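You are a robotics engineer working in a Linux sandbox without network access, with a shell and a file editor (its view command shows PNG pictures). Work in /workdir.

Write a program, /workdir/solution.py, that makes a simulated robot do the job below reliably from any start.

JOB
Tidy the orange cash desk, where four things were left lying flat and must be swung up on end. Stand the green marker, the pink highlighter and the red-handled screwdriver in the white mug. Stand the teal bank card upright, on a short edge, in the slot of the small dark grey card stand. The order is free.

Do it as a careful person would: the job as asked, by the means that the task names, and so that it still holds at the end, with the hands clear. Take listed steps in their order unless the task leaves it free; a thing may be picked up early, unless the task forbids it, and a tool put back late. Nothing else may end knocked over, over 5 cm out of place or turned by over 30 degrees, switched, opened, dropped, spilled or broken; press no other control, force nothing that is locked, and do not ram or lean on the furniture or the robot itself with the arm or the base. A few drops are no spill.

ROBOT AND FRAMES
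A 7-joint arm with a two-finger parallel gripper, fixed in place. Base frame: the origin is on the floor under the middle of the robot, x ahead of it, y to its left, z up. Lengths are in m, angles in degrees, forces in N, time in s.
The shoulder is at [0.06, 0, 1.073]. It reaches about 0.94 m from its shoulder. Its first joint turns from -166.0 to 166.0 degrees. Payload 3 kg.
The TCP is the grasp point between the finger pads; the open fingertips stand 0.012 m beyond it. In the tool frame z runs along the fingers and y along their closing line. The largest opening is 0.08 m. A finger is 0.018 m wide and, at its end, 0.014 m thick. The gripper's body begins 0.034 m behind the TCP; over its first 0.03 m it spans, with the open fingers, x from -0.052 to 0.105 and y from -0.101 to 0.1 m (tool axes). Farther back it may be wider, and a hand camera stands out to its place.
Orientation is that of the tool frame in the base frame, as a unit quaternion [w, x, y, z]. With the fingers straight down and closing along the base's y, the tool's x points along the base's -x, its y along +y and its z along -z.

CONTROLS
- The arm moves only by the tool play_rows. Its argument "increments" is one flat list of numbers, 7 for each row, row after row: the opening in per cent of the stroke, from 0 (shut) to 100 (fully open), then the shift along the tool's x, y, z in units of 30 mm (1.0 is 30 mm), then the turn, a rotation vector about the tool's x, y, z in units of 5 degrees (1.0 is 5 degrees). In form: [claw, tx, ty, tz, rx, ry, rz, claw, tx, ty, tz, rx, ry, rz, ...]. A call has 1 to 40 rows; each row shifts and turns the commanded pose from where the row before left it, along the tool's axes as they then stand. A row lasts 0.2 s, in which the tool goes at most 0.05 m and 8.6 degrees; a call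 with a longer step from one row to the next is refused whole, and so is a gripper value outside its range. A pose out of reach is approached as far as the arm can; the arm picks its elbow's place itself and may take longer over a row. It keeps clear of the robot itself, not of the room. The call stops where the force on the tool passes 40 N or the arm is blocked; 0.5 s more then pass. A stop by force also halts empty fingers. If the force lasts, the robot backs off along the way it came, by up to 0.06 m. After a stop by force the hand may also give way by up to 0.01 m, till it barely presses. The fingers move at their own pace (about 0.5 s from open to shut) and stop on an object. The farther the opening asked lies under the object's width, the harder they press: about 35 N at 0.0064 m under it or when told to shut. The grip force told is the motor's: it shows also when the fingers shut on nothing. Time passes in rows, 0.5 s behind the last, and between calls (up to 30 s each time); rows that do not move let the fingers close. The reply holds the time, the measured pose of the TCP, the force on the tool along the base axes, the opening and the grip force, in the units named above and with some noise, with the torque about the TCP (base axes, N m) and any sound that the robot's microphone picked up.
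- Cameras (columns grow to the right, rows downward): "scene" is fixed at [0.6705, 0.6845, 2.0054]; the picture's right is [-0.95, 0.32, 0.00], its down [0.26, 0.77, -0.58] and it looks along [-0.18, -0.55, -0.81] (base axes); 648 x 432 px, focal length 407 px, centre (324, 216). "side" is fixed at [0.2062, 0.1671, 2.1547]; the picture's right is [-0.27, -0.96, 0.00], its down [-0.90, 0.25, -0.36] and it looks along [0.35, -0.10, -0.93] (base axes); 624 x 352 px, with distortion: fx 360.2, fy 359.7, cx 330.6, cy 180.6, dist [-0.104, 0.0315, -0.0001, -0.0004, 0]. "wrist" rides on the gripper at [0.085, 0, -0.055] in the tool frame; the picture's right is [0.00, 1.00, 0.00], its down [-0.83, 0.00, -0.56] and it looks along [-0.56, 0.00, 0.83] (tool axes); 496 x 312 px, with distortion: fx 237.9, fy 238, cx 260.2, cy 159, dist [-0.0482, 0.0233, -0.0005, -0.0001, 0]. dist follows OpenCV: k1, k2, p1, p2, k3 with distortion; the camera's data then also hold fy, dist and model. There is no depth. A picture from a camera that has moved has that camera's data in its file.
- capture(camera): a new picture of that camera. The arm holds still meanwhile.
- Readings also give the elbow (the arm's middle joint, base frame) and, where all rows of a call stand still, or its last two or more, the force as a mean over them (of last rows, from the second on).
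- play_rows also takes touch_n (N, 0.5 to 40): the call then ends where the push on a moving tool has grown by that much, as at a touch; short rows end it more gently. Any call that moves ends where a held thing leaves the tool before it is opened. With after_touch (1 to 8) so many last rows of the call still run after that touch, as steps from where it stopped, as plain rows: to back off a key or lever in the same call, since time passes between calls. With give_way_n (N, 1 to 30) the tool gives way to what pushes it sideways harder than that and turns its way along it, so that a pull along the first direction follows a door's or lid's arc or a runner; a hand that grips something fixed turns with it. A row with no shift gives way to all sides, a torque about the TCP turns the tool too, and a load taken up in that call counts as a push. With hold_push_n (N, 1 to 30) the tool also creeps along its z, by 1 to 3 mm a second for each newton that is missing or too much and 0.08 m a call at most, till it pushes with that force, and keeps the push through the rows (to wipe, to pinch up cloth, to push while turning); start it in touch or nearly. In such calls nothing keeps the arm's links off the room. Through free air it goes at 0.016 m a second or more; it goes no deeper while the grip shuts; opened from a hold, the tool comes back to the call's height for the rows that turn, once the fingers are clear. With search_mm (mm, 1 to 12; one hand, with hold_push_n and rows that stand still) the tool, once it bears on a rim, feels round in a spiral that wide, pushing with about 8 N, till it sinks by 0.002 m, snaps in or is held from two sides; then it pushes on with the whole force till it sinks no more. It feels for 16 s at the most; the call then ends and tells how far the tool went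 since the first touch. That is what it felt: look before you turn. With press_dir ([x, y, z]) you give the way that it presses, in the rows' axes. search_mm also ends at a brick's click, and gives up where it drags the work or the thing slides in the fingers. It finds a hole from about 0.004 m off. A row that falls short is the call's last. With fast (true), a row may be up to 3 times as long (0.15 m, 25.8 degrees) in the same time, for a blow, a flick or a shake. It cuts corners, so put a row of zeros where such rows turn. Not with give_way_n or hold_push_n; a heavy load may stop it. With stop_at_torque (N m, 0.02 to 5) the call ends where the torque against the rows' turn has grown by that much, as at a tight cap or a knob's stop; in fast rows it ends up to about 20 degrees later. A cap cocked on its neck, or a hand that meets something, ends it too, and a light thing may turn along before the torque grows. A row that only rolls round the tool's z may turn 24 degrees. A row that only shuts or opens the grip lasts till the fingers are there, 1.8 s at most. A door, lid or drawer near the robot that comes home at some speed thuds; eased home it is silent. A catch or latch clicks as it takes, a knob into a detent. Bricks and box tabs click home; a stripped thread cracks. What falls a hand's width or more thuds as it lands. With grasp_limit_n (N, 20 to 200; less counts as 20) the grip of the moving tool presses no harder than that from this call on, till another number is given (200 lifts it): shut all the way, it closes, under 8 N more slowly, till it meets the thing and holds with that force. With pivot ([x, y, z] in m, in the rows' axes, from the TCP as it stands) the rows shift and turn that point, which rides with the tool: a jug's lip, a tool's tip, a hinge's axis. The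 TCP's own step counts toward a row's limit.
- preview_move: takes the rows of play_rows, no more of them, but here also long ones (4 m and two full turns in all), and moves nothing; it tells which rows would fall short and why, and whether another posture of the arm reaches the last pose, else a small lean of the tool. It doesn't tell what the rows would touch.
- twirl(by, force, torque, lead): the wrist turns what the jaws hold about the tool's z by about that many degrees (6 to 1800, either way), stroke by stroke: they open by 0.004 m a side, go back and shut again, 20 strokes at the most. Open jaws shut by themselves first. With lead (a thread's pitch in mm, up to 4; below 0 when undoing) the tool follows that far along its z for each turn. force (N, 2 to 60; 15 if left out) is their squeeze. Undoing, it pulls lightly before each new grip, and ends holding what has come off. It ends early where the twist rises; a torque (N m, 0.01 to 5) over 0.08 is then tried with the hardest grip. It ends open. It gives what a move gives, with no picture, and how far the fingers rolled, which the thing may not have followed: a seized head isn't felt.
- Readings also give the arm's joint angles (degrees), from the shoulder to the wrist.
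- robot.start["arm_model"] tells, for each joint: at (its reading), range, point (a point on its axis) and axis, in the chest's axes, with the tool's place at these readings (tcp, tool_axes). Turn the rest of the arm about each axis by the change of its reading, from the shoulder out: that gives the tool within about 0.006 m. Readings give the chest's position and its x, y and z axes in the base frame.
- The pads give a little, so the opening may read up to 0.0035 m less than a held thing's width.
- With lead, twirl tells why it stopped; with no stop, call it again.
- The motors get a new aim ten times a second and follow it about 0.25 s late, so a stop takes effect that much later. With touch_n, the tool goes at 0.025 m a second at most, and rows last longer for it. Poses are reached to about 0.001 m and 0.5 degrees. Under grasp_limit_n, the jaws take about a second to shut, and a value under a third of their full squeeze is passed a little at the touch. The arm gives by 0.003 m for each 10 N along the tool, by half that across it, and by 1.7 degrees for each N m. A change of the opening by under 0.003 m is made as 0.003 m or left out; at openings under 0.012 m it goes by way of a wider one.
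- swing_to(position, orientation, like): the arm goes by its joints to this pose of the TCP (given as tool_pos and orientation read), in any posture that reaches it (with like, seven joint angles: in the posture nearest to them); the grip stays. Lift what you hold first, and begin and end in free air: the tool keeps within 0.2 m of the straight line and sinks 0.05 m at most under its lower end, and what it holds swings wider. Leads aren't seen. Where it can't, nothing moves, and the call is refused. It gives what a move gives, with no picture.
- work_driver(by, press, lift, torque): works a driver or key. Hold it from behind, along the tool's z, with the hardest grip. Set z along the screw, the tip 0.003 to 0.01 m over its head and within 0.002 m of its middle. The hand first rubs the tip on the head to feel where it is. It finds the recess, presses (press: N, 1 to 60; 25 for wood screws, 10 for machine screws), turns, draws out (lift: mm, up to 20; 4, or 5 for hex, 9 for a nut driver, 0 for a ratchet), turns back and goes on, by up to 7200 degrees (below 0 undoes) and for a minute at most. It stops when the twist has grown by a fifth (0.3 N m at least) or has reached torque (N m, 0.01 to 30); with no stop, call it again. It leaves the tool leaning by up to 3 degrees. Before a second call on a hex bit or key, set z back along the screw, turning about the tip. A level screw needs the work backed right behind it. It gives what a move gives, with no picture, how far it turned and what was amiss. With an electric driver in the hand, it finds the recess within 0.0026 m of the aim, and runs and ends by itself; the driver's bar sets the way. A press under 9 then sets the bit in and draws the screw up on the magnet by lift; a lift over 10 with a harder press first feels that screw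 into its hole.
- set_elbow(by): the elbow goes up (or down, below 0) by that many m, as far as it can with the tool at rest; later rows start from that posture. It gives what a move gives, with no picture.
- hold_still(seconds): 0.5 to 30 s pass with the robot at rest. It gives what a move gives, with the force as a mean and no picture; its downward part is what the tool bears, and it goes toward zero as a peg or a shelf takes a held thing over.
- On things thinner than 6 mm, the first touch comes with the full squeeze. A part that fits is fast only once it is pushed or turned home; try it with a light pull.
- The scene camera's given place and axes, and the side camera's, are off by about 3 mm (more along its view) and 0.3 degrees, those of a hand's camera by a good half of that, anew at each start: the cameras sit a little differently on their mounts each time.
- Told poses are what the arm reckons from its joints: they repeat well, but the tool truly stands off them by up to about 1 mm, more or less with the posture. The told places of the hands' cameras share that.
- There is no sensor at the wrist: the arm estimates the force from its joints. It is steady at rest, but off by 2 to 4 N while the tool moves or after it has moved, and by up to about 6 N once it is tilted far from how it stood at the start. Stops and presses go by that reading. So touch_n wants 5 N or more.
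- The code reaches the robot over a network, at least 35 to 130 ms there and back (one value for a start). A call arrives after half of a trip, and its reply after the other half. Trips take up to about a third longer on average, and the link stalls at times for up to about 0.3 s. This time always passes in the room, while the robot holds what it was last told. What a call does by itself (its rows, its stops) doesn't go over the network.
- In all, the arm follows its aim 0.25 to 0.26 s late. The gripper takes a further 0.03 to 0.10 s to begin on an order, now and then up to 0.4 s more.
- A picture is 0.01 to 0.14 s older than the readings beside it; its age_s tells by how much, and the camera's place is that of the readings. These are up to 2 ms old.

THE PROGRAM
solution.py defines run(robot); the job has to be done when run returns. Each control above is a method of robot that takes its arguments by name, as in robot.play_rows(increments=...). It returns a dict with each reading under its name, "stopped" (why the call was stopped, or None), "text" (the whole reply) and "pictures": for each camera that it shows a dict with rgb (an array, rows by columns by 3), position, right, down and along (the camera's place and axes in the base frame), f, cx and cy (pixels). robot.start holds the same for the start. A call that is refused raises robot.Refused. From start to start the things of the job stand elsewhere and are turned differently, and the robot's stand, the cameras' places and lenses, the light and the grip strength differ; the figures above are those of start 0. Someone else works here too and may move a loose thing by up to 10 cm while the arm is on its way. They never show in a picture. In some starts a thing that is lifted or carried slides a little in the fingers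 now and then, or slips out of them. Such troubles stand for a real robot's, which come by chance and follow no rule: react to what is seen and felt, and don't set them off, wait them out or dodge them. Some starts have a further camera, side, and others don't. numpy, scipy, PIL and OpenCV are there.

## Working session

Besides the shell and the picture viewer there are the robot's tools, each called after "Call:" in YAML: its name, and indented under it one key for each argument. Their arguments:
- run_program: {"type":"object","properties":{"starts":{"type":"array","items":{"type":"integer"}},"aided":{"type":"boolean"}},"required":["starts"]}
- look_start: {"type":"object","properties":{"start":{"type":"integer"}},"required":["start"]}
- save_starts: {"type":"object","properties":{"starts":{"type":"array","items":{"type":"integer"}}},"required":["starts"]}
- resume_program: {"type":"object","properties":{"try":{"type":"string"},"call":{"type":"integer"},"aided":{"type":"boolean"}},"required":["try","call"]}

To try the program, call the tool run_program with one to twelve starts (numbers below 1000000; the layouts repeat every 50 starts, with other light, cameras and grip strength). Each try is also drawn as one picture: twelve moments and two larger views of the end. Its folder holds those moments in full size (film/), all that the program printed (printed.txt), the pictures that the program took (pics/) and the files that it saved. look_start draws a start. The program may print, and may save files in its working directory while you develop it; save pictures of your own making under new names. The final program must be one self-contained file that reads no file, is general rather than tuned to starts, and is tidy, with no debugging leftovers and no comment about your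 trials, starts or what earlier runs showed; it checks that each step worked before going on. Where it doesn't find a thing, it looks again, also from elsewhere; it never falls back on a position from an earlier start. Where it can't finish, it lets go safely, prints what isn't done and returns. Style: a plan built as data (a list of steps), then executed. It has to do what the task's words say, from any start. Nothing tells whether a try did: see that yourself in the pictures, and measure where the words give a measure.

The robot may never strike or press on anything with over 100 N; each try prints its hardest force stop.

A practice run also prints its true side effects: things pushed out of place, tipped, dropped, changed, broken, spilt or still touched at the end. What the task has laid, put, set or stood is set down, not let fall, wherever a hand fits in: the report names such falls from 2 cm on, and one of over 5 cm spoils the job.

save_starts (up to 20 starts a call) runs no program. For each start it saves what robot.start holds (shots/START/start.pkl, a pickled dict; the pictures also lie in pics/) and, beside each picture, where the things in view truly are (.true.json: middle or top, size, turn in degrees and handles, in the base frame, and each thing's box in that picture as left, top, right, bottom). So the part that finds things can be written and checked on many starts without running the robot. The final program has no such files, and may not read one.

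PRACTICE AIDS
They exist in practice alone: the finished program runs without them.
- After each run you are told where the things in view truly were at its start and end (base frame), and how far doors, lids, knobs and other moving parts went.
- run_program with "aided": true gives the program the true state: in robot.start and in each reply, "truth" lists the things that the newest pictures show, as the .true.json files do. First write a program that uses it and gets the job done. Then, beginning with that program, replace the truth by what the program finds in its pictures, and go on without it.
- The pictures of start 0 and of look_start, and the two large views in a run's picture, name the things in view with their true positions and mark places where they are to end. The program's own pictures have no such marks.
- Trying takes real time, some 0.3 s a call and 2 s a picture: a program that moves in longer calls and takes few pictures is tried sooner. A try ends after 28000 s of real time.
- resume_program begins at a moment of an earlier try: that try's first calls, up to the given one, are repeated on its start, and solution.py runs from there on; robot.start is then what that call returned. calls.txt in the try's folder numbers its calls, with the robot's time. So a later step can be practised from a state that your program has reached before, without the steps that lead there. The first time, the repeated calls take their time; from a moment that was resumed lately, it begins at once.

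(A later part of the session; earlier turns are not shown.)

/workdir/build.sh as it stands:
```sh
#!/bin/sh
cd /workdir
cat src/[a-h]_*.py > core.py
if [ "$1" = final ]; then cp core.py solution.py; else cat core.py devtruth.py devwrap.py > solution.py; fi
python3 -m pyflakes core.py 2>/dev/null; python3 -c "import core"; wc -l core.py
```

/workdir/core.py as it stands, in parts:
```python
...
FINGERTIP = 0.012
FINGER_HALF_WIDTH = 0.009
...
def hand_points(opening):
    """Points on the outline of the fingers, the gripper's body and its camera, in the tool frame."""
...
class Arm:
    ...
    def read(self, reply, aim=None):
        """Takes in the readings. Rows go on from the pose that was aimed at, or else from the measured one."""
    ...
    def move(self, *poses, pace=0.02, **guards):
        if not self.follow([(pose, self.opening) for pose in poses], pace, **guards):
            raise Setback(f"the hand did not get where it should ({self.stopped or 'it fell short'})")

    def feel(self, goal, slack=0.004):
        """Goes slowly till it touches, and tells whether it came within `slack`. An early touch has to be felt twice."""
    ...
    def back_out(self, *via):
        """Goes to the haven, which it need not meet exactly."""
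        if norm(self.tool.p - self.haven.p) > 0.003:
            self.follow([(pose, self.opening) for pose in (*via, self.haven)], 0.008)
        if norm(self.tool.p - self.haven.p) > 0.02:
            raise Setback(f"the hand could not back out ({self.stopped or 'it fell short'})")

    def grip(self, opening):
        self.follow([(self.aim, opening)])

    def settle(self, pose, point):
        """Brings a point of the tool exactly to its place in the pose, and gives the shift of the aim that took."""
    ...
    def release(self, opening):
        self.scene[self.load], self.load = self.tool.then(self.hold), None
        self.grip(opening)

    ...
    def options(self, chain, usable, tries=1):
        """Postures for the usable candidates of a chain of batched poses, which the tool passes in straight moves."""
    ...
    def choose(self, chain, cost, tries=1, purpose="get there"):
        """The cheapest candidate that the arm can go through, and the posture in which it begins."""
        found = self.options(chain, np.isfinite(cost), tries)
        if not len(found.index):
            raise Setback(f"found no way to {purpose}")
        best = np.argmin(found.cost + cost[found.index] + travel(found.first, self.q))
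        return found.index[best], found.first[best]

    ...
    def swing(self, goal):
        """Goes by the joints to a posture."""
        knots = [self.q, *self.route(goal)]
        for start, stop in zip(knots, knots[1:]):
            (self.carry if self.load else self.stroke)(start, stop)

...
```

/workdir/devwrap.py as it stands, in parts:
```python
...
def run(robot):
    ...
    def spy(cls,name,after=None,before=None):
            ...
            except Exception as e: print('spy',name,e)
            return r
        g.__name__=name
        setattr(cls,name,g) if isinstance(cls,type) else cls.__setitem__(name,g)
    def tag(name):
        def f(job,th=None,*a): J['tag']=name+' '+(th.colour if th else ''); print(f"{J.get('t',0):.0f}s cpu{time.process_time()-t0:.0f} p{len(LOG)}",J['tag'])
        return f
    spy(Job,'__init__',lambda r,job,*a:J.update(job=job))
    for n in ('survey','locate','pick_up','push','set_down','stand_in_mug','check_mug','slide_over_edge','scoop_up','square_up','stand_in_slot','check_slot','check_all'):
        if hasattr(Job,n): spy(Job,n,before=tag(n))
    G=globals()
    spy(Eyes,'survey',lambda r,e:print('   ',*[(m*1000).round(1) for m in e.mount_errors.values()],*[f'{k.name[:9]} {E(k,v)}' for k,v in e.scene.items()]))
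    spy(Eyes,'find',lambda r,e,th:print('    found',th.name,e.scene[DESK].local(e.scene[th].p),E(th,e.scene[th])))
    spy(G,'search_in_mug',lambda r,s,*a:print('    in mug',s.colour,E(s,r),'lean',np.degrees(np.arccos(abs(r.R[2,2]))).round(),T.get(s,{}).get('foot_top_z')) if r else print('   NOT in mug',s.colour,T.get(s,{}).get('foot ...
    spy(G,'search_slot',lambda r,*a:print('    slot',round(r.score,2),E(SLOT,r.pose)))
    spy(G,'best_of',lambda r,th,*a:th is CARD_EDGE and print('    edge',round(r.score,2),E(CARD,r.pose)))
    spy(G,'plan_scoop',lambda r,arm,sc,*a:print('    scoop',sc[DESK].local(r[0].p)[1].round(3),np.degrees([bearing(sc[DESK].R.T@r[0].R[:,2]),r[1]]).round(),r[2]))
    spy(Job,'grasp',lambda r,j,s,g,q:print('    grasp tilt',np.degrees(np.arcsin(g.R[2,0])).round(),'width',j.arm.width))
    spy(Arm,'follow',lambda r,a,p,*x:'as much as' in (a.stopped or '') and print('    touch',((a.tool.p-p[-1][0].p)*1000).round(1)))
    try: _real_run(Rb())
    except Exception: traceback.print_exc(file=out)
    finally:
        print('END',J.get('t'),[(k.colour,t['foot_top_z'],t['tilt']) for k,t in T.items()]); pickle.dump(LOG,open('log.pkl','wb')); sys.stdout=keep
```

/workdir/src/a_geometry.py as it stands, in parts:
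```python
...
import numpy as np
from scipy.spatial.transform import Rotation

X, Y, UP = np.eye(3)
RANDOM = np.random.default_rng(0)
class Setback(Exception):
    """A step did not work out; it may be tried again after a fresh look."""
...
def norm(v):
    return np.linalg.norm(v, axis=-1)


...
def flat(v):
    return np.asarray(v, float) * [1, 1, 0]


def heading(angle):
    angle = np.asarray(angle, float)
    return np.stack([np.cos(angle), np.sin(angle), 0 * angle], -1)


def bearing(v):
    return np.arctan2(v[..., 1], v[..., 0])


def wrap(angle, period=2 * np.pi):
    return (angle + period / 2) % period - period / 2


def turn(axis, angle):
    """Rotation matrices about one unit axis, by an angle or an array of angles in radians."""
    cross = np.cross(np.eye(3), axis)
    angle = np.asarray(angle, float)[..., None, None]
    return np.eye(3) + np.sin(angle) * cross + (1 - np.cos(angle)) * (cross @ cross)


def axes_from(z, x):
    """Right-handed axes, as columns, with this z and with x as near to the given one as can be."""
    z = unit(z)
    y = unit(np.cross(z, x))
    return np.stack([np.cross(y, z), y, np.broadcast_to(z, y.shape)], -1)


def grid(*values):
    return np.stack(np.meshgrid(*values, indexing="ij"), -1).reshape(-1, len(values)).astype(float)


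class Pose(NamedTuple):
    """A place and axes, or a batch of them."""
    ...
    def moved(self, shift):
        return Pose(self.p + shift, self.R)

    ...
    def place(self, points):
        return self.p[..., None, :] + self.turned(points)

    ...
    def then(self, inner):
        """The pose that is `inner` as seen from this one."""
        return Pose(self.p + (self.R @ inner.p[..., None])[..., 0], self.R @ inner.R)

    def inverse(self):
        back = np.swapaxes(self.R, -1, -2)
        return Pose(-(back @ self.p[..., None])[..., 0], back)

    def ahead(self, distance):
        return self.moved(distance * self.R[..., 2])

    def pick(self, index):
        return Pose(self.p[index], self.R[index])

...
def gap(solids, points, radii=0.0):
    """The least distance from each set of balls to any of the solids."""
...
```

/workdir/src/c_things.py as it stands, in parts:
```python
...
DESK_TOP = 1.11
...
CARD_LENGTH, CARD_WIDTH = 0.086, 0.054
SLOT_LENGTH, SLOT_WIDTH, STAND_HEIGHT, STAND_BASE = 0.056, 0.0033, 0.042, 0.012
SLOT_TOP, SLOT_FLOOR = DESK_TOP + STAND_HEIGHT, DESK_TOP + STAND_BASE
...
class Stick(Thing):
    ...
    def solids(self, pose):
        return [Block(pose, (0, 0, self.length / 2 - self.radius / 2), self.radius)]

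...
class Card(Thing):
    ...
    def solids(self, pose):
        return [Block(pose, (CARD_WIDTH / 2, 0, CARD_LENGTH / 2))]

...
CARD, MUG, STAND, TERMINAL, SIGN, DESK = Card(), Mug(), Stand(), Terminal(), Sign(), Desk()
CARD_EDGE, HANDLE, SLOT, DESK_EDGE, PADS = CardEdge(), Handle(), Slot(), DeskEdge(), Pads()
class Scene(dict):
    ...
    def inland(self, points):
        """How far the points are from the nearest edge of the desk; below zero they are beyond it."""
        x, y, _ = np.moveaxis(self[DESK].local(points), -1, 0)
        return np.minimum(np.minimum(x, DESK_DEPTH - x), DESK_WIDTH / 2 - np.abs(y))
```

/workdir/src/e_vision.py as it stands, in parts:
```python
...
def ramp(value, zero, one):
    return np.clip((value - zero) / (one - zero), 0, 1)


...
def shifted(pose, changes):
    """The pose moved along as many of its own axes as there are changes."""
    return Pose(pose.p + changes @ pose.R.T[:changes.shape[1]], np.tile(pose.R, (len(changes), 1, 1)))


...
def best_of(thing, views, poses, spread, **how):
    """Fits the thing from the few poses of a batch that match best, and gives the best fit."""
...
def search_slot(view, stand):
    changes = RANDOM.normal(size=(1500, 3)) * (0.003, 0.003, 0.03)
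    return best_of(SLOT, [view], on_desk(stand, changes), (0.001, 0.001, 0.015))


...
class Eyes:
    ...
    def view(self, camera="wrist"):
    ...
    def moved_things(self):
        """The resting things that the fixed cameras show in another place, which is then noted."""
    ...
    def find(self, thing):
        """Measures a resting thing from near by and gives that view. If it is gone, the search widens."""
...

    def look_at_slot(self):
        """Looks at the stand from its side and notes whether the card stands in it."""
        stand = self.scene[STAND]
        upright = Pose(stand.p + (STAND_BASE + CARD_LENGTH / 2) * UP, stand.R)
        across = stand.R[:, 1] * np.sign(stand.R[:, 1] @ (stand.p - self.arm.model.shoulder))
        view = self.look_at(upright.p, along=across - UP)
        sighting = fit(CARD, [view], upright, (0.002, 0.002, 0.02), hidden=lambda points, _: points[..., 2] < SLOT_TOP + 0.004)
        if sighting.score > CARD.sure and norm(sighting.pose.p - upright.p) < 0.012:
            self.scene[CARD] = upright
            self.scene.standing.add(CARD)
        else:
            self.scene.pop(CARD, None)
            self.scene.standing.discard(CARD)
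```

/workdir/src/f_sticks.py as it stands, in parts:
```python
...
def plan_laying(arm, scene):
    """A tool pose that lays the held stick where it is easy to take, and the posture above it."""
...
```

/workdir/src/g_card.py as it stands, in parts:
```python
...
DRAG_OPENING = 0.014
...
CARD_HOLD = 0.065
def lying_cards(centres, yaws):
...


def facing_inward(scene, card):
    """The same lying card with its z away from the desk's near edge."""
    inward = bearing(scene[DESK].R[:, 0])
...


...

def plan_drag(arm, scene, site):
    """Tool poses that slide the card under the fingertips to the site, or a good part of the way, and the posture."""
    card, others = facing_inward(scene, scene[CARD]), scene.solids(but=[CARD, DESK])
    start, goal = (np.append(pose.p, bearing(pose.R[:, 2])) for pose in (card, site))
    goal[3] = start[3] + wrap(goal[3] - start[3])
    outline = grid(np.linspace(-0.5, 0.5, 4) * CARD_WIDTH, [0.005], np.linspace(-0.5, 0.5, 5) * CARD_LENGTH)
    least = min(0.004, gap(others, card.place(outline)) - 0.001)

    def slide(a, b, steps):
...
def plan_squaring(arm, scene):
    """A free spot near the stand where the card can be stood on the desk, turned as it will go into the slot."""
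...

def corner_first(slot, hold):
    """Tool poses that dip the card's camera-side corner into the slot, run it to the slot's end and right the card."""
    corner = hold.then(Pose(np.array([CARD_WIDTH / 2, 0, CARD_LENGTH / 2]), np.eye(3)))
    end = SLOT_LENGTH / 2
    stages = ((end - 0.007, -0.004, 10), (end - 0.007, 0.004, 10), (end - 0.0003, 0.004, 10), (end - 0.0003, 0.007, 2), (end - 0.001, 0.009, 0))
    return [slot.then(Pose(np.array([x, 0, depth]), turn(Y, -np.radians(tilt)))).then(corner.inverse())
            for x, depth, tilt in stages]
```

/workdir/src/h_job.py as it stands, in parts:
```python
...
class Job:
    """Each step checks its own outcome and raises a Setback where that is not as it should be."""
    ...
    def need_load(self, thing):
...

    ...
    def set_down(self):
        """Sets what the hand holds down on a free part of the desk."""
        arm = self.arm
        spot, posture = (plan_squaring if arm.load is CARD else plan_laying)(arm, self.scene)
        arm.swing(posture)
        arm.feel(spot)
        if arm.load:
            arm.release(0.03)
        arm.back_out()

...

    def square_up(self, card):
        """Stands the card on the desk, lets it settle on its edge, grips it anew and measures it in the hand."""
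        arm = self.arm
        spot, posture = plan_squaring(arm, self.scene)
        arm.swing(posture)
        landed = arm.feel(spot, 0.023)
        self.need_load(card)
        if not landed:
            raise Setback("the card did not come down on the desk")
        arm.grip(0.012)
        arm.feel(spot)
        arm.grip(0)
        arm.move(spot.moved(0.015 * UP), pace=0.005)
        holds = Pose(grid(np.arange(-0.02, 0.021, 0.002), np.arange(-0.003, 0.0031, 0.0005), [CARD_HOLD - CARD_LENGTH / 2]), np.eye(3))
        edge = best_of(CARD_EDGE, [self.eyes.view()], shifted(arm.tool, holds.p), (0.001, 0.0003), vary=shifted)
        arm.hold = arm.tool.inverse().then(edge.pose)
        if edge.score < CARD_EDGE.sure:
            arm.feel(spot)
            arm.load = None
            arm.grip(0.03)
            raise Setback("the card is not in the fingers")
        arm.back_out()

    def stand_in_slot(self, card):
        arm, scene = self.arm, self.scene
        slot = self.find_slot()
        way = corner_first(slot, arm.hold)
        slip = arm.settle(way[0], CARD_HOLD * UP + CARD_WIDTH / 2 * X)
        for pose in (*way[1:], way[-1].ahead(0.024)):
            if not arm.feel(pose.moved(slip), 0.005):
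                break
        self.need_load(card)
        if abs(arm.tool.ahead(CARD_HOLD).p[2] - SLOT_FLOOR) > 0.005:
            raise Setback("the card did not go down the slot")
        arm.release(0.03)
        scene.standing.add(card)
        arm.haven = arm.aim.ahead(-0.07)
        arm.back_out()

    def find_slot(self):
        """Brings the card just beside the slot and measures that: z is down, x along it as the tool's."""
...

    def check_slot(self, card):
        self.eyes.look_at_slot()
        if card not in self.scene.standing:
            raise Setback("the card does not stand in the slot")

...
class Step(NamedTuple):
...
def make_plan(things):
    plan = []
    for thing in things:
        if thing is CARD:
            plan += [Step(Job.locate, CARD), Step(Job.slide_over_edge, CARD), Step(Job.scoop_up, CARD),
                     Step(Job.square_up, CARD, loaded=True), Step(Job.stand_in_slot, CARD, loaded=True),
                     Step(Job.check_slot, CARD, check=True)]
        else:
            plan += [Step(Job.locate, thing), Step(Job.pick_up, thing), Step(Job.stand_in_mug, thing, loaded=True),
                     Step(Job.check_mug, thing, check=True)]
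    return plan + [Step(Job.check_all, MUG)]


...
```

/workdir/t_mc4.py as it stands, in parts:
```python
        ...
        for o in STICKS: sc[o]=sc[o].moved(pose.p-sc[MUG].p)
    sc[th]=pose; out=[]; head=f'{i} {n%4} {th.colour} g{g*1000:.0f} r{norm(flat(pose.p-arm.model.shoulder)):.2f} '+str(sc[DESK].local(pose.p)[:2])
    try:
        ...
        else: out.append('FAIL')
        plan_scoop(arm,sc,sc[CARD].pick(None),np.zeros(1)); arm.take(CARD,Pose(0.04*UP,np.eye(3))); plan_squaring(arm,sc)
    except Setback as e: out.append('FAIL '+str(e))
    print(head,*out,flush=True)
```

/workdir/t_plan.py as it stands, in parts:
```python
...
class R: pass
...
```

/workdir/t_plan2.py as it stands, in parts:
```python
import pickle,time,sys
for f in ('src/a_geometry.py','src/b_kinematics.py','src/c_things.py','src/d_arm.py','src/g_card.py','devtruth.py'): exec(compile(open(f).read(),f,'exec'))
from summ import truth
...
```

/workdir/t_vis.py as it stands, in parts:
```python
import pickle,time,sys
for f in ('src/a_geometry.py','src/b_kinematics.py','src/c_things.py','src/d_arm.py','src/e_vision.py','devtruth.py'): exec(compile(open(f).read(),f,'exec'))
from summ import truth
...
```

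```bash
cd /workdir && grep -h "in hand off" runs/0{15,16,17,22}_start*/out.txt | awk '{print}' | head -50; sed -n '/scoop_up/,$p' runs/022_start21/out.txt | head -30
```

```text
    [in hand off] [ 0. -0. -6.] 0.0011 pic 72
    [in hand off] [ 0. -0. -6.] 0.0011 pic 73
    [in hand off] [  0.  -0. -18.] 0.0011 pic 74
    [in hand off] [-3.  1.  4.] 0.0125 pic 61
    [in hand off] [-3.  1.  4.] 0.0125 pic 62
    [in hand off] [ 13.   1. -17.] 0.001 pic 97
    [in hand off] [ -0.   0. -17.] 0.0012 pic 82
    [in hand off] [ -2.  -0. -17.] 0.0012 pic 78
    [in hand off] [  0.   0. -17.] 0.0011 pic 92
    [in hand off] [  2.  -0. -18.] 0.001 pic 77
    [in hand off] [  3.   1. -17.] 0.001 pic 84
    [in hand off] [ -0.  -0. -13.] 0.001 pic 102
    [in hand off] [-2.  0.  5.] 0.001 pic 103
    [in hand off] [ -0.  -0. -18.] 0.0011 pic 75
    [in hand off] [  0.  -0. -18.] 0.0011 pic 74
    [in hand off] [-2.  0.  5.] 0.0157 pic 19
    [in hand off] [-2.  0.  5.] 0.0157 pic 20
    [in hand off] [-2.  0.  5.] 0.0157 pic 21
    [in hand off] [-2.  0.  5.] 0.0157 pic 22
    [in hand off] [-0.  0. -6.] 0.001 pic 103
    [in hand off] [-0. -1. -6.] 0.001 pic 104
    [in hand off] [ -0.  -0. -17.] 0.001 pic 105
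    [in hand off] [ -1.  -0. -18.] 0.0011 pic 87
    [in hand off] [  8.   0. -17.] 0.001 pic 70
    [in hand off] [  1.   0. -17.] 0.0011 pic 92
    [in hand off] [-0.  0.  5.] 0.0157 pic 39
    [in hand off] [-0.  0.  5.] 0.0157 pic 40
    [in hand off] [ -1.   0. -18.] 0.001 pic 91
    [in hand off] [-2. -0. -5.] 0.001 pic 77
    [in hand off] [ -2.   0. -17.] 0.001 pic 78
    [in hand off] [-3.  0.  4.] 0.0158 pic 24
    [in hand off] [-3.  0.  4.] 0.0158 pic 25
    [in hand off] [-3.  1.  4.] 0.0158 pic 26
    [in hand off] [-3.  1.  4.] 0.0158 pic 27
    [in hand off] [-3.  1.  4.] 0.0158 pic 28
    [in hand off] [-3.  1.  4.] 0.0158 pic 29
    [in hand off] [83. 18. 40.] 0.0 pic 80
    [in hand off] [  57. -162.   94.] 0.0 pic 81
    [in hand off] [ 0. -1.  5.] 0.0149 pic 20
    [in hand off] [ 0. -1.  5.] 0.0149 pic 21
    [in hand off] [ 0. -1.  5.] 0.0149 pic 22
    [in hand off] [  0.  -0. -18.] 0.0011 pic 112
    [in hand off] [ 1. -1.  5.] 0.0011 pic 113
    [in hand off] [ -2.  -0. -18.] 0.0011 pic 99
    [in hand off] [  0.  -1. -18.] 0.001 pic 79
    [in hand off] [  3.  -1. -18.] 0.001 pic 70
    [in hand off] [-1. -0. -4.] 0.0009 pic 68
    [in hand off] [-1. -0. -4.] 0.0009 pic 69
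    [in hand off] [ -3.  -0. -19.] 0.0009 pic 70
313s cpu100 p76 scoop_up teal
    scoop 0.096 [-0. 30.] 1.0
330s cpu100 p80 square_up teal
    touch [ 0.6  0.  26.9]
    touch [ 0.2  0.1 26.9]
teal bank card, square_up: the card did not come down on the desk
342s cpu101 p80 square_up teal
    [in hand off] [83. 18. 40.] 0.0 pic 80
    edge 0.39 err [16 68 58]
355s cpu101 p81 stand_in_slot teal
    [in hand off] [  57. -162.   94.] 0.0 pic 81
    slot 0.99 err [ 0 -3  0]
371s cpu101 p82 check_slot teal
    [refused] swing_to [-1.0, -25.8, -14.6, 117.0, -6.2, 87.9, -104.3] [4.4, -73.7, -6.7, 150.7, -34.6, 65.3, -87.8]
    [refused] swing_to [2.2, -49.8, -10.9, 133.8, -20.7, 76.7, -96.0] [4.4, -73.7, -6.7, 150.7, -34.6, 65.3, -87.8]
teal bank card, check_slot: the card does not stand in the slot
375s cpu102 p83 locate teal
    found card stand [ 0.117 -0.37   0.   ] err [ 0 -2  0]
    [refused] swing_to [15.7, -45.5, -12.4, 131.5, -34.1, 81.4, -119.8] [-1.0, -77.4, -4.4, 153.1, -29.9, 64.1, -68.7]
    [refused] swing_to [7.7, -61.4, -8.5, 142.1, -32.1, 73.0, -94.2] [-1.0, -77.4, -4.4, 153.1, -29.9, 64.1, -68.7]
382s cpu103 p87 slide_over_edge teal
    found teal bank card [ 0.282 -0.448  0.   ] err [ 0 -4  0]
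    scoop 0.077 [-10.  36.] 1.0
    found teal bank card [ 0.231 -0.337  0.   ] err [ 1 -2  0]
    found teal bank card [ 0.233 -0.351  0.   ] err [ 1 -2  0]
teal bank card, slide_over_edge: found no way to slide the card
447s cpu115 p99 locate teal
    found card stand [ 0.117 -0.37   0.   ] err [ 2 -2  0]
452s cpu116 p102 slide_over_edge teal
    found teal bank card [ 0.233 -0.351  0.   ] err [ 1 -2  0]grep: runs/016_start*/out.txt: No such file or directory
```

```bash
cd /workdir && cp -r src src_bak1 && python3 - <<'EOF'
import re
p='src/g_card.py'; s=open(p).read()
a=s.index('def plan_drag('); b=s.index('def corner_first(')
s=s[:a]+'''def ways_to(arm, scene, goal, places):
    """How far the card has to slide from each place to the goal; narrow and distant stretches count for more."""
    spots = scene[DESK].place(DESK.spots(0.02))
    room = np.minimum(gap(scene.solids(but=[CARD, DESK]), spots[:, None] + 0.005 * UP), scene.inland(spots) + 0.03)
    far = norm(flat(spots - arm.model.shoulder))
    toll = 1 + 3 * ramp(room, 0.08, 0.03) + 50 * ramp(room, 0.03, 0) + 10 * ramp(far, 0.78, 0.88)
    tree = cKDTree(spots)
    a, b = tree.query_pairs(0.046, output_type="ndarray").T
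    links = csr_matrix((norm(spots[a] - spots[b]) * (toll[a] + toll[b]) / 2, (a, b)), (len(spots), len(spots)))
    return dijkstra(links, directed=False, indices=tree.query(goal)[1])[tree.query(places)[1]]


def plan_drag(arm, scene, site):
    """Tool poses that slide the card under the fingertips to the site, or a good part of the way, and the posture."""
    card, others = facing_inward(scene, scene[CARD]), scene.solids(but=[CARD, DESK])
    start, goal = (np.append(pose.p, bearing(pose.R[:, 2])) for pose in (card, site))
    goal[3] = start[3] + wrap(goal[3] - start[3])
    stops = start + RANDOM.normal(size=(3000, 4)) * (0.15, 0.15, 0, 0.5) * RANDOM.random((3000, 1))
    stops[:200] = goal

    def slide(steps):
        states = start + np.linspace(0, 1, steps)[:, None, None] * (stops - start)
        return lying_cards(states[..., :3], states[..., 3])

    outline = grid(np.linspace(-0.5, 0.5, 3) * CARD_WIDTH, [0.005], np.linspace(-0.5, 0.5, 4) * CARD_LENGTH)
    space = gap(others, slide(12).place(outline))
    length, short = norm((stops - start) * (1, 1, 0, 0.06)), (stops != goal).any(1)
    rest = ways_to(arm, scene, site.p, stops[:, :3]) + 0.06 * np.abs(wrap(goal[3] - stops[:, 3], np.pi))
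    cost = 4 * (length + 1.5 * rest) + 1.5 * short
    usable = space.min(0) > np.minimum(0.004, space[0] - 0.001)
    usable &= ~short | ((scene.inland(stops[:, :3]) > 0.04) & (length > 0.03))
    stops, cost, short, count = stops[usable], cost[usable], short[usable], usable.sum()

    tilt, yaw = RANDOM.uniform((-0.3, -np.pi), (0.5, np.pi), (count, 2)).T
    off_centre = RANDOM.uniform(-1, 1, (count, 3)) * (0.01, 0, 0.022) * (short & (RANDOM.random(count) < 0.5))[:, None]
    axes = axes_from(-UP, heading(start[3] + yaw)) @ turn(Y, tilt)
    tip = FINGERTIP * axes[..., 2] - FINGER_HALF_WIDTH * np.sign(tilt)[:, None] * axes[..., 0]
    press = Pose(card.place(off_centre + 0.006 * UP) - tip, axes)
    tools = slide(7).then(card.inverse().then(press))
    room = gap(others, tools.place(hand_points(DRAG_OPENING))).min(0)
    cost += 2 * tilt ** 2 + 0.3 * np.sin(yaw) ** 2 + 20 * norm(off_centre) + 60 * np.maximum(0, 0.015 - room)
    chain = [press.moved(0.06 * UP), press, tools.pick(2), tools.pick(4), tools.pick(6)]
    best, posture = arm.choose(chain, np.where(room > 0.004, cost, np.inf), 2, "slide the card")
    return press.pick(best), tools.pick((6, best)), posture


def upright_tool(place, yaw):
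    """The tool pointing down, holding an upright card whose lower edge has its middle at this place."""
    return Pose(place + CARD_HOLD * UP, axes_from(-UP, heading(yaw)))


def plan_upright(arm, scene, near):
    """A tool pose that stands the card on bare desk near this place, turned as it can go into the slot, and a posture."""
    stand, count = scene[STAND], 300
    yaw = bearing(stand.R[:, 0]) + np.pi * RANDOM.integers(2, size=count)
    spots = flat(near) + DESK_TOP * UP + RANDOM.uniform(0, 0.3, (count, 1)) * heading(RANDOM.uniform(-np.pi, np.pi, count))
    tools, others = upright_tool(spots, yaw), scene.solids(but=[DESK])
    seated = upright_tool(np.tile(flat(stand.p) + SLOT_FLOOR * UP, (count, 1)), yaw)
    bare = gap(others, tools.place(grid(np.linspace(-0.09, 0.04, 6), [0], [CARD_HOLD - 0.005])))
    room, room_at_slot = (gap(others, poses.place(hand_points(0.03))) for poses in (tools, seated))
    cost = (4 * norm(flat(spots - near)) + 20 * np.maximum(0, 0.04 - bare)
            + 10 * np.maximum(0, 0.11 - scene.inland(spots)) + 300 * np.maximum(0, 0.015 - room_at_slot))
    free = (room > 0.02) & (bare > 0.02) & (scene.inland(spots) > 0.07)
    at_slot = arm.options([seated.moved(0.06 * UP), seated], free)
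    for way_round in np.unique(yaw):
        cost[yaw == way_round] += at_slot.cost[yaw[at_slot.index] == way_round].min(initial=10)
    best, posture = arm.choose([tools.moved(0.06 * UP), tools], np.where(free, cost, np.inf), 6, "stand the card up")
    return tools.pick(best), posture


'''+s[b:]
open(p,'w').write(s)
p='src/a_geometry.py'; s=open(p).read()
s=s.replace("from scipy.spatial.transform import Rotation","from scipy.sparse import csr_matrix\nfrom scipy.sparse.csgraph import dijkstra\nfrom scipy.spatial import cKDTree\nfrom scipy.spatial.transform import Rotation")
open(p,'w').write(s)

p='src/e_vision.py'; s=open(p).read()
s=s.replace('''    def look_at_slot(self):''','''    def measure_hold(self):
        """How the squared card sits in the fingers, or nothing if it does not show there."""
        tool = self.arm.tool
        holds = grid(np.arange(-0.02, 0.021, 0.002), np.arange(-0.003, 0.0031, 0.0005), [CARD_HOLD - CARD_LENGTH / 2])
        edge = best_of(CARD_EDGE, [self.view()], shifted(tool, holds), (0.001, 0.0003), vary=shifted)
        return tool.inverse().then(edge.pose) if edge.score > CARD_EDGE.sure else None

    def look_at_slot(self):''')
open(p,'w').write(s)

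p='src/h_job.py'; s=open(p).read()
a=s.index('    def square_up('); b=s.index('    def check_slot(')
s=s[:a]+'''    def square_up(self, card):
        """Stands the card on the desk, lets it settle on its edge, grips it anew and measures it in the hand."""
        arm = self.arm
        spot, posture = plan_upright(arm, self.scene, arm.tool.p)
        arm.swing(posture)
        arm.feel(spot, 0.02)
        self.need_load(card)
        if norm(arm.tool.p - spot.p) > CARD_LENGTH + FINGERTIP - CARD_HOLD:
            raise Setback("the card did not come down on the desk")
        arm.grip(0.012)
        arm.feel(spot)
        arm.grip(0)
        arm.move(spot.moved(0.015 * UP), pace=0.005)
        arm.hold = self.eyes.measure_hold()
        if not arm.hold or arm.width < 0.0005:
            arm.load = None
            arm.feel(spot)
            arm.grip(0.03)
            raise Setback("the card is not in the fingers")
        arm.back_out()

    def bring_to_stand(self, card):
        """Carries the card to bare desk beside the stand, and makes sure that it has not slid on the way."""
        arm = self.arm
        self.eyes.moved_things()
        spot, posture = plan_upright(arm, self.scene, self.scene[STAND].p)
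        arm.swing(posture)
        arm.feel(spot.moved(0.015 * UP))
        self.need_load(card)
        hold = self.eyes.measure_hold()
        if not hold or norm(hold.p - arm.hold.p) > 0.0018:
            raise Setback("the card has slid in the fingers")
        arm.hold = hold
        arm.back_out()

    def stand_in_slot(self, card):
        arm, scene = self.arm, self.scene
        way = corner_first(self.find_slot(), arm.hold)
        arm.move(arm.aim.moved(0.01 * UP), way[0].moved(0.014 * UP), pace=0.005)
        if not arm.feel(way[0]):
            raise Setback("the card met something above the slot")
        slip = arm.settle(way[0], CARD_HOLD * UP + CARD_WIDTH / 2 * X)
        for pose in (*way[1:], way[-1].ahead(0.024)):
            if not arm.feel(pose.moved(slip), 0.005):
                break
        self.need_load(card)
        if arm.tool.ahead(CARD_HOLD).p[2] > SLOT_FLOOR + 0.014:
            raise Setback("the card did not go down the slot")
        arm.release(0.03)
        scene.standing.add(card)
        arm.haven = arm.aim.ahead(-0.07)
        arm.back_out()

    def find_slot(self):
        """Brings the card just beside the slot and measures that: z is down, x along it as the tool's."""
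        arm, scene = self.arm, self.scene
        for _ in range(3):
            yaw = bearing(arm.tool.R[:, 0])
            yaw += wrap(bearing(scene[STAND].R[:, 0]) - yaw, np.pi)
            beside = upright_tool(scene[STAND].p + (STAND_HEIGHT + 0.008) * UP + 0.008 * heading(yaw + np.pi / 2), yaw)
            chain = [pose.pick(None) for pose in (beside.moved(0.025 * UP), beside.moved(-0.04 * UP))]
            arm.swing(arm.choose(chain, np.zeros(1), 30, "reach the stand")[1])
            arm.feel(beside)
            self.need_load(CARD)
            expected, sighting = scene[STAND], search_slot(self.eyes.view(), scene[STAND])
            if sighting.score > SLOT.sure:
                scene[STAND] = sighting.pose
                yaw += wrap(bearing(sighting.pose.R[:, 0]) - yaw, np.pi)
                if norm(sighting.pose.p - expected.p) < 0.004:
                    return Pose(sighting.pose.p + STAND_HEIGHT * UP, axes_from(-UP, heading(yaw)))
            arm.back_out()
            if sighting.score <= SLOT.sure:
                self.eyes.find(STAND)
        raise Setback("cannot see the slot")

'''+s[b:]
s=s.replace("spot, posture = (plan_squaring if arm.load is CARD else plan_laying)(arm, self.scene)","spot, posture = plan_upright(arm, self.scene, arm.tool.p) if arm.load is CARD else plan_laying(arm, self.scene)")
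s=s.replace('''Step(Job.square_up, CARD, loaded=True), Step(Job.stand_in_slot, CARD, loaded=True),
                     Step(Job.check_slot, CARD, check=True)]''','''Step(Job.square_up, CARD, loaded=True), Step(Job.bring_to_stand, CARD, loaded=True),
                     Step(Job.stand_in_slot, CARD, loaded=True), Step(Job.check_slot, CARD, check=True)]''')
open(p,'w').write(s)
p='devwrap.py'; s=open(p).read()
s=s.replace("'square_up','stand_in_slot'","'square_up','bring_to_stand','stand_in_slot'")
s=s.replace("    spy(G,'plan_scoop'","    spy(Eyes,'measure_hold',lambda r,e:print('    edge hold',r and (r.p*1000).round(1),e.arm.width))\n    spy(G,'plan_scoop'")
open(p,'w').write(s)
p='t_mc4.py'; s=open(p).read()
s=s.replace("plan_squaring(arm,sc)","plan_upright(arm,sc,goal.p); plan_upright(arm,sc,sc[STAND].p)").replace("out=[]; head","t0=time.process_time(); out=[]; head").replace("print(head,*out,","print(head,*out,'%.0fs'%(time.process_time()-t0),")
open(p,'w').write(s)
EOF
./build.sh && (timeout 500 python3 t_mc4.py 1 40 > v/mc4a.txt 2>&1 & timeout 500 python3 t_mc4.py 2 40 > v/mc4b.txt 2>&1; wait; cat v/mc4a.txt v/mc4b.txt | awk '$2==3 || /FAIL/ || /Error/'; head -5 v/mc4a.txt)
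```

```text
1710 core.py
16 3 teal g282 r0.68 [0.081 0.278] drag 8s
20 3 teal g104 r0.78 [0.304 0.2  ] drag 7s
0 3 teal g3 r0.62 [ 0.294 -0.302] drag drag drag drag 12s
7 3 teal g30 r0.53 [ 0.243 -0.092] drag 5s
19 3 teal g0 r0.66 [0.104 0.186] FAIL found no way to slide the card 3s
19 3 teal g142 r0.71 [0.302 0.016] drag 9s
38 3 teal g71 r0.45 [ 0.079 -0.053] drag 7s
0 3 teal g37 r0.57 [ 0.224 -0.395] drag drag drag 14s
38 3 teal g0 r0.39 [ 0.067 -0.339] drag FAIL found no way to slide the card 4s
6 3 teal g90 r0.60 [ 0.153 -0.016] drag 8s
6 3 teal g67 r0.82 [0.315 0.138] drag drag 13s
8 3 teal g78 r0.70 [0.191 0.255] drag 7s
33 3 teal g56 r0.66 [ 0.284 -0.382] drag drag drag drag 15s
1 3 teal g36 r0.62 [ 0.332 -0.244] drag drag 8s
10 3 teal g118 r0.76 [0.266 0.215] drag 9s
29 3 teal g185 r0.52 [0.088 0.155] drag 8s
17 3 teal g12 r0.54 [ 0.198 -0.114] drag 5s
11 3 teal g89 r0.68 [0.279 0.183] drag 10s
12 3 teal g177 r0.70 [0.186 0.266] drag 9s
13 3 teal g2 r0.58 [0.089 0.143] drag 4s
18 0 teal g131 r0.52 [0.115 0.088] drag 8s
20 1 dark g114 r0.42 [ 0.072 -0.426] drag 6s
15 2 cool g364 r0.91 [0.539 0.198] drag 7s
16 3 teal g282 r0.68 [0.081 0.278] drag 8s
16 0 teal g221 r0.58 [0.108 0.127] drag 8s
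```

```bash
cd /workdir && python3 - <<'EOF'
p='src/h_job.py'; s=open(p).read()
s=s.replace('''        arm.move(arm.aim.moved(0.01 * UP), way[0].moved(0.014 * UP), pace=0.005)
''','''        arm.haven = way[-1].ahead(-0.035)
        arm.back_out(arm.aim.moved(0.015 * UP))
''')
open(p,'w').write(s)
EOF
./build.sh; grep "truly moved" runs/0{13,14,15,17,22}_start*/out.txt 2>/dev/null | cut -c1-190 | head -40
```

```text
1711 core.py
runs/015_start12/out.txt:    [truly moved] red-handled screwdriver [0.558, 0.102, 1.117] [0.675, 0.103, 1.117] push red 56
runs/015_start6/out.txt:    [truly moved] pink highlighter [0.721, 0.429, 1.118] [0.735, 0.405, 1.119] push pink 13
runs/015_start6/out.txt:    [truly moved] pink highlighter [0.735, 0.405, 1.119] [0.747, 0.384, 1.119] push pink 14
runs/015_start6/out.txt:    [truly moved] white mug [0.744, 0.285, 1.157] [0.75, 0.274, 1.157] push pink 20
runs/015_start6/out.txt:    [truly moved] pink highlighter [0.747, 0.384, 1.119] [0.76, 0.358, 1.119] push pink 20
runs/015_start6/out.txt:    [truly moved] white mug [0.75, 0.274, 1.157] [0.756, 0.265, 1.157] push pink 36
runs/015_start6/out.txt:    [truly moved] pink highlighter [0.76, 0.358, 1.119] [0.772, 0.336, 1.119] push pink 36
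runs/017_start13/out.txt:    [truly moved] pink highlighter [0.74, 0.383, 1.118] [0.516, 0.608, 1.119] set_down  17
runs/017_start14/out.txt:    [truly moved] pink highlighter [0.701, 0.122, 1.118] [0.764, 0.146, 1.118] pick_up pink 16
runs/017_start15/out.txt:    [truly moved] red-handled screwdriver [0.462, -0.328, 1.117] [0.561, -0.249, 1.117] set_down  50
runs/017_start17/out.txt:    [truly moved] red-handled screwdriver [0.609, 0.145, 1.117] [0.529, 0.126, 1.117] pick_up red 48
runs/017_start18/out.txt:    [truly moved] green marker [0.659, 0.251, 1.119] [0.718, 0.299, 1.118] pick_up green 30
runs/017_start6/out.txt:    [truly moved] pink highlighter [0.721, 0.429, 1.118] [0.678, 0.406, 1.118] push pink 15
runs/017_start6/out.txt:    [truly moved] pink highlighter [0.678, 0.406, 1.118] [0.696, -0.035, 1.118] set_down  20
runs/017_start6/out.txt:    [truly moved] pink highlighter [0.696, -0.035, 1.118] [0.772, -0.084, 1.118] set_down  23
runs/017_start6/out.txt:    [truly moved] pink highlighter [0.772, -0.084, 1.118] [0.761, -0.053, 1.118] push pink 31
runs/022_start17/out.txt:    [truly moved] pink highlighter [0.825, 0.198, 1.118] [0.84, 0.125, 1.119] pick_up pink 14
runs/022_start17/out.txt:    [truly moved] pink highlighter [0.84, 0.125, 1.119] [0.534, 0.586, 1.119] set_down  24
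runs/022_start20/out.txt:    [truly moved] red-handled screwdriver [0.609, 0.145, 1.117] [0.477, 0.227, 1.117] set_down  49
runs/022_start21/out.txt:    [truly moved] pink highlighter [0.511, 0.369, 1.118] [0.451, 0.37, 1.118] pick_up pink 14
runs/022_start21/out.txt:    [truly moved] teal bank card [0.539, -0.107, 1.11] [0.626, -0.098, 1.11] locate teal 171
runs/022_start22/out.txt:    [truly moved] red-handled screwdriver [0.611, 0.155, 1.117] [0.569, 0.229, 1.117] set_down  59
runs/022_start23/out.txt:    [truly moved] red-handled screwdriver [0.659, 0.095, 1.117] [0.616, 0.176, 1.117] set_down  50
```

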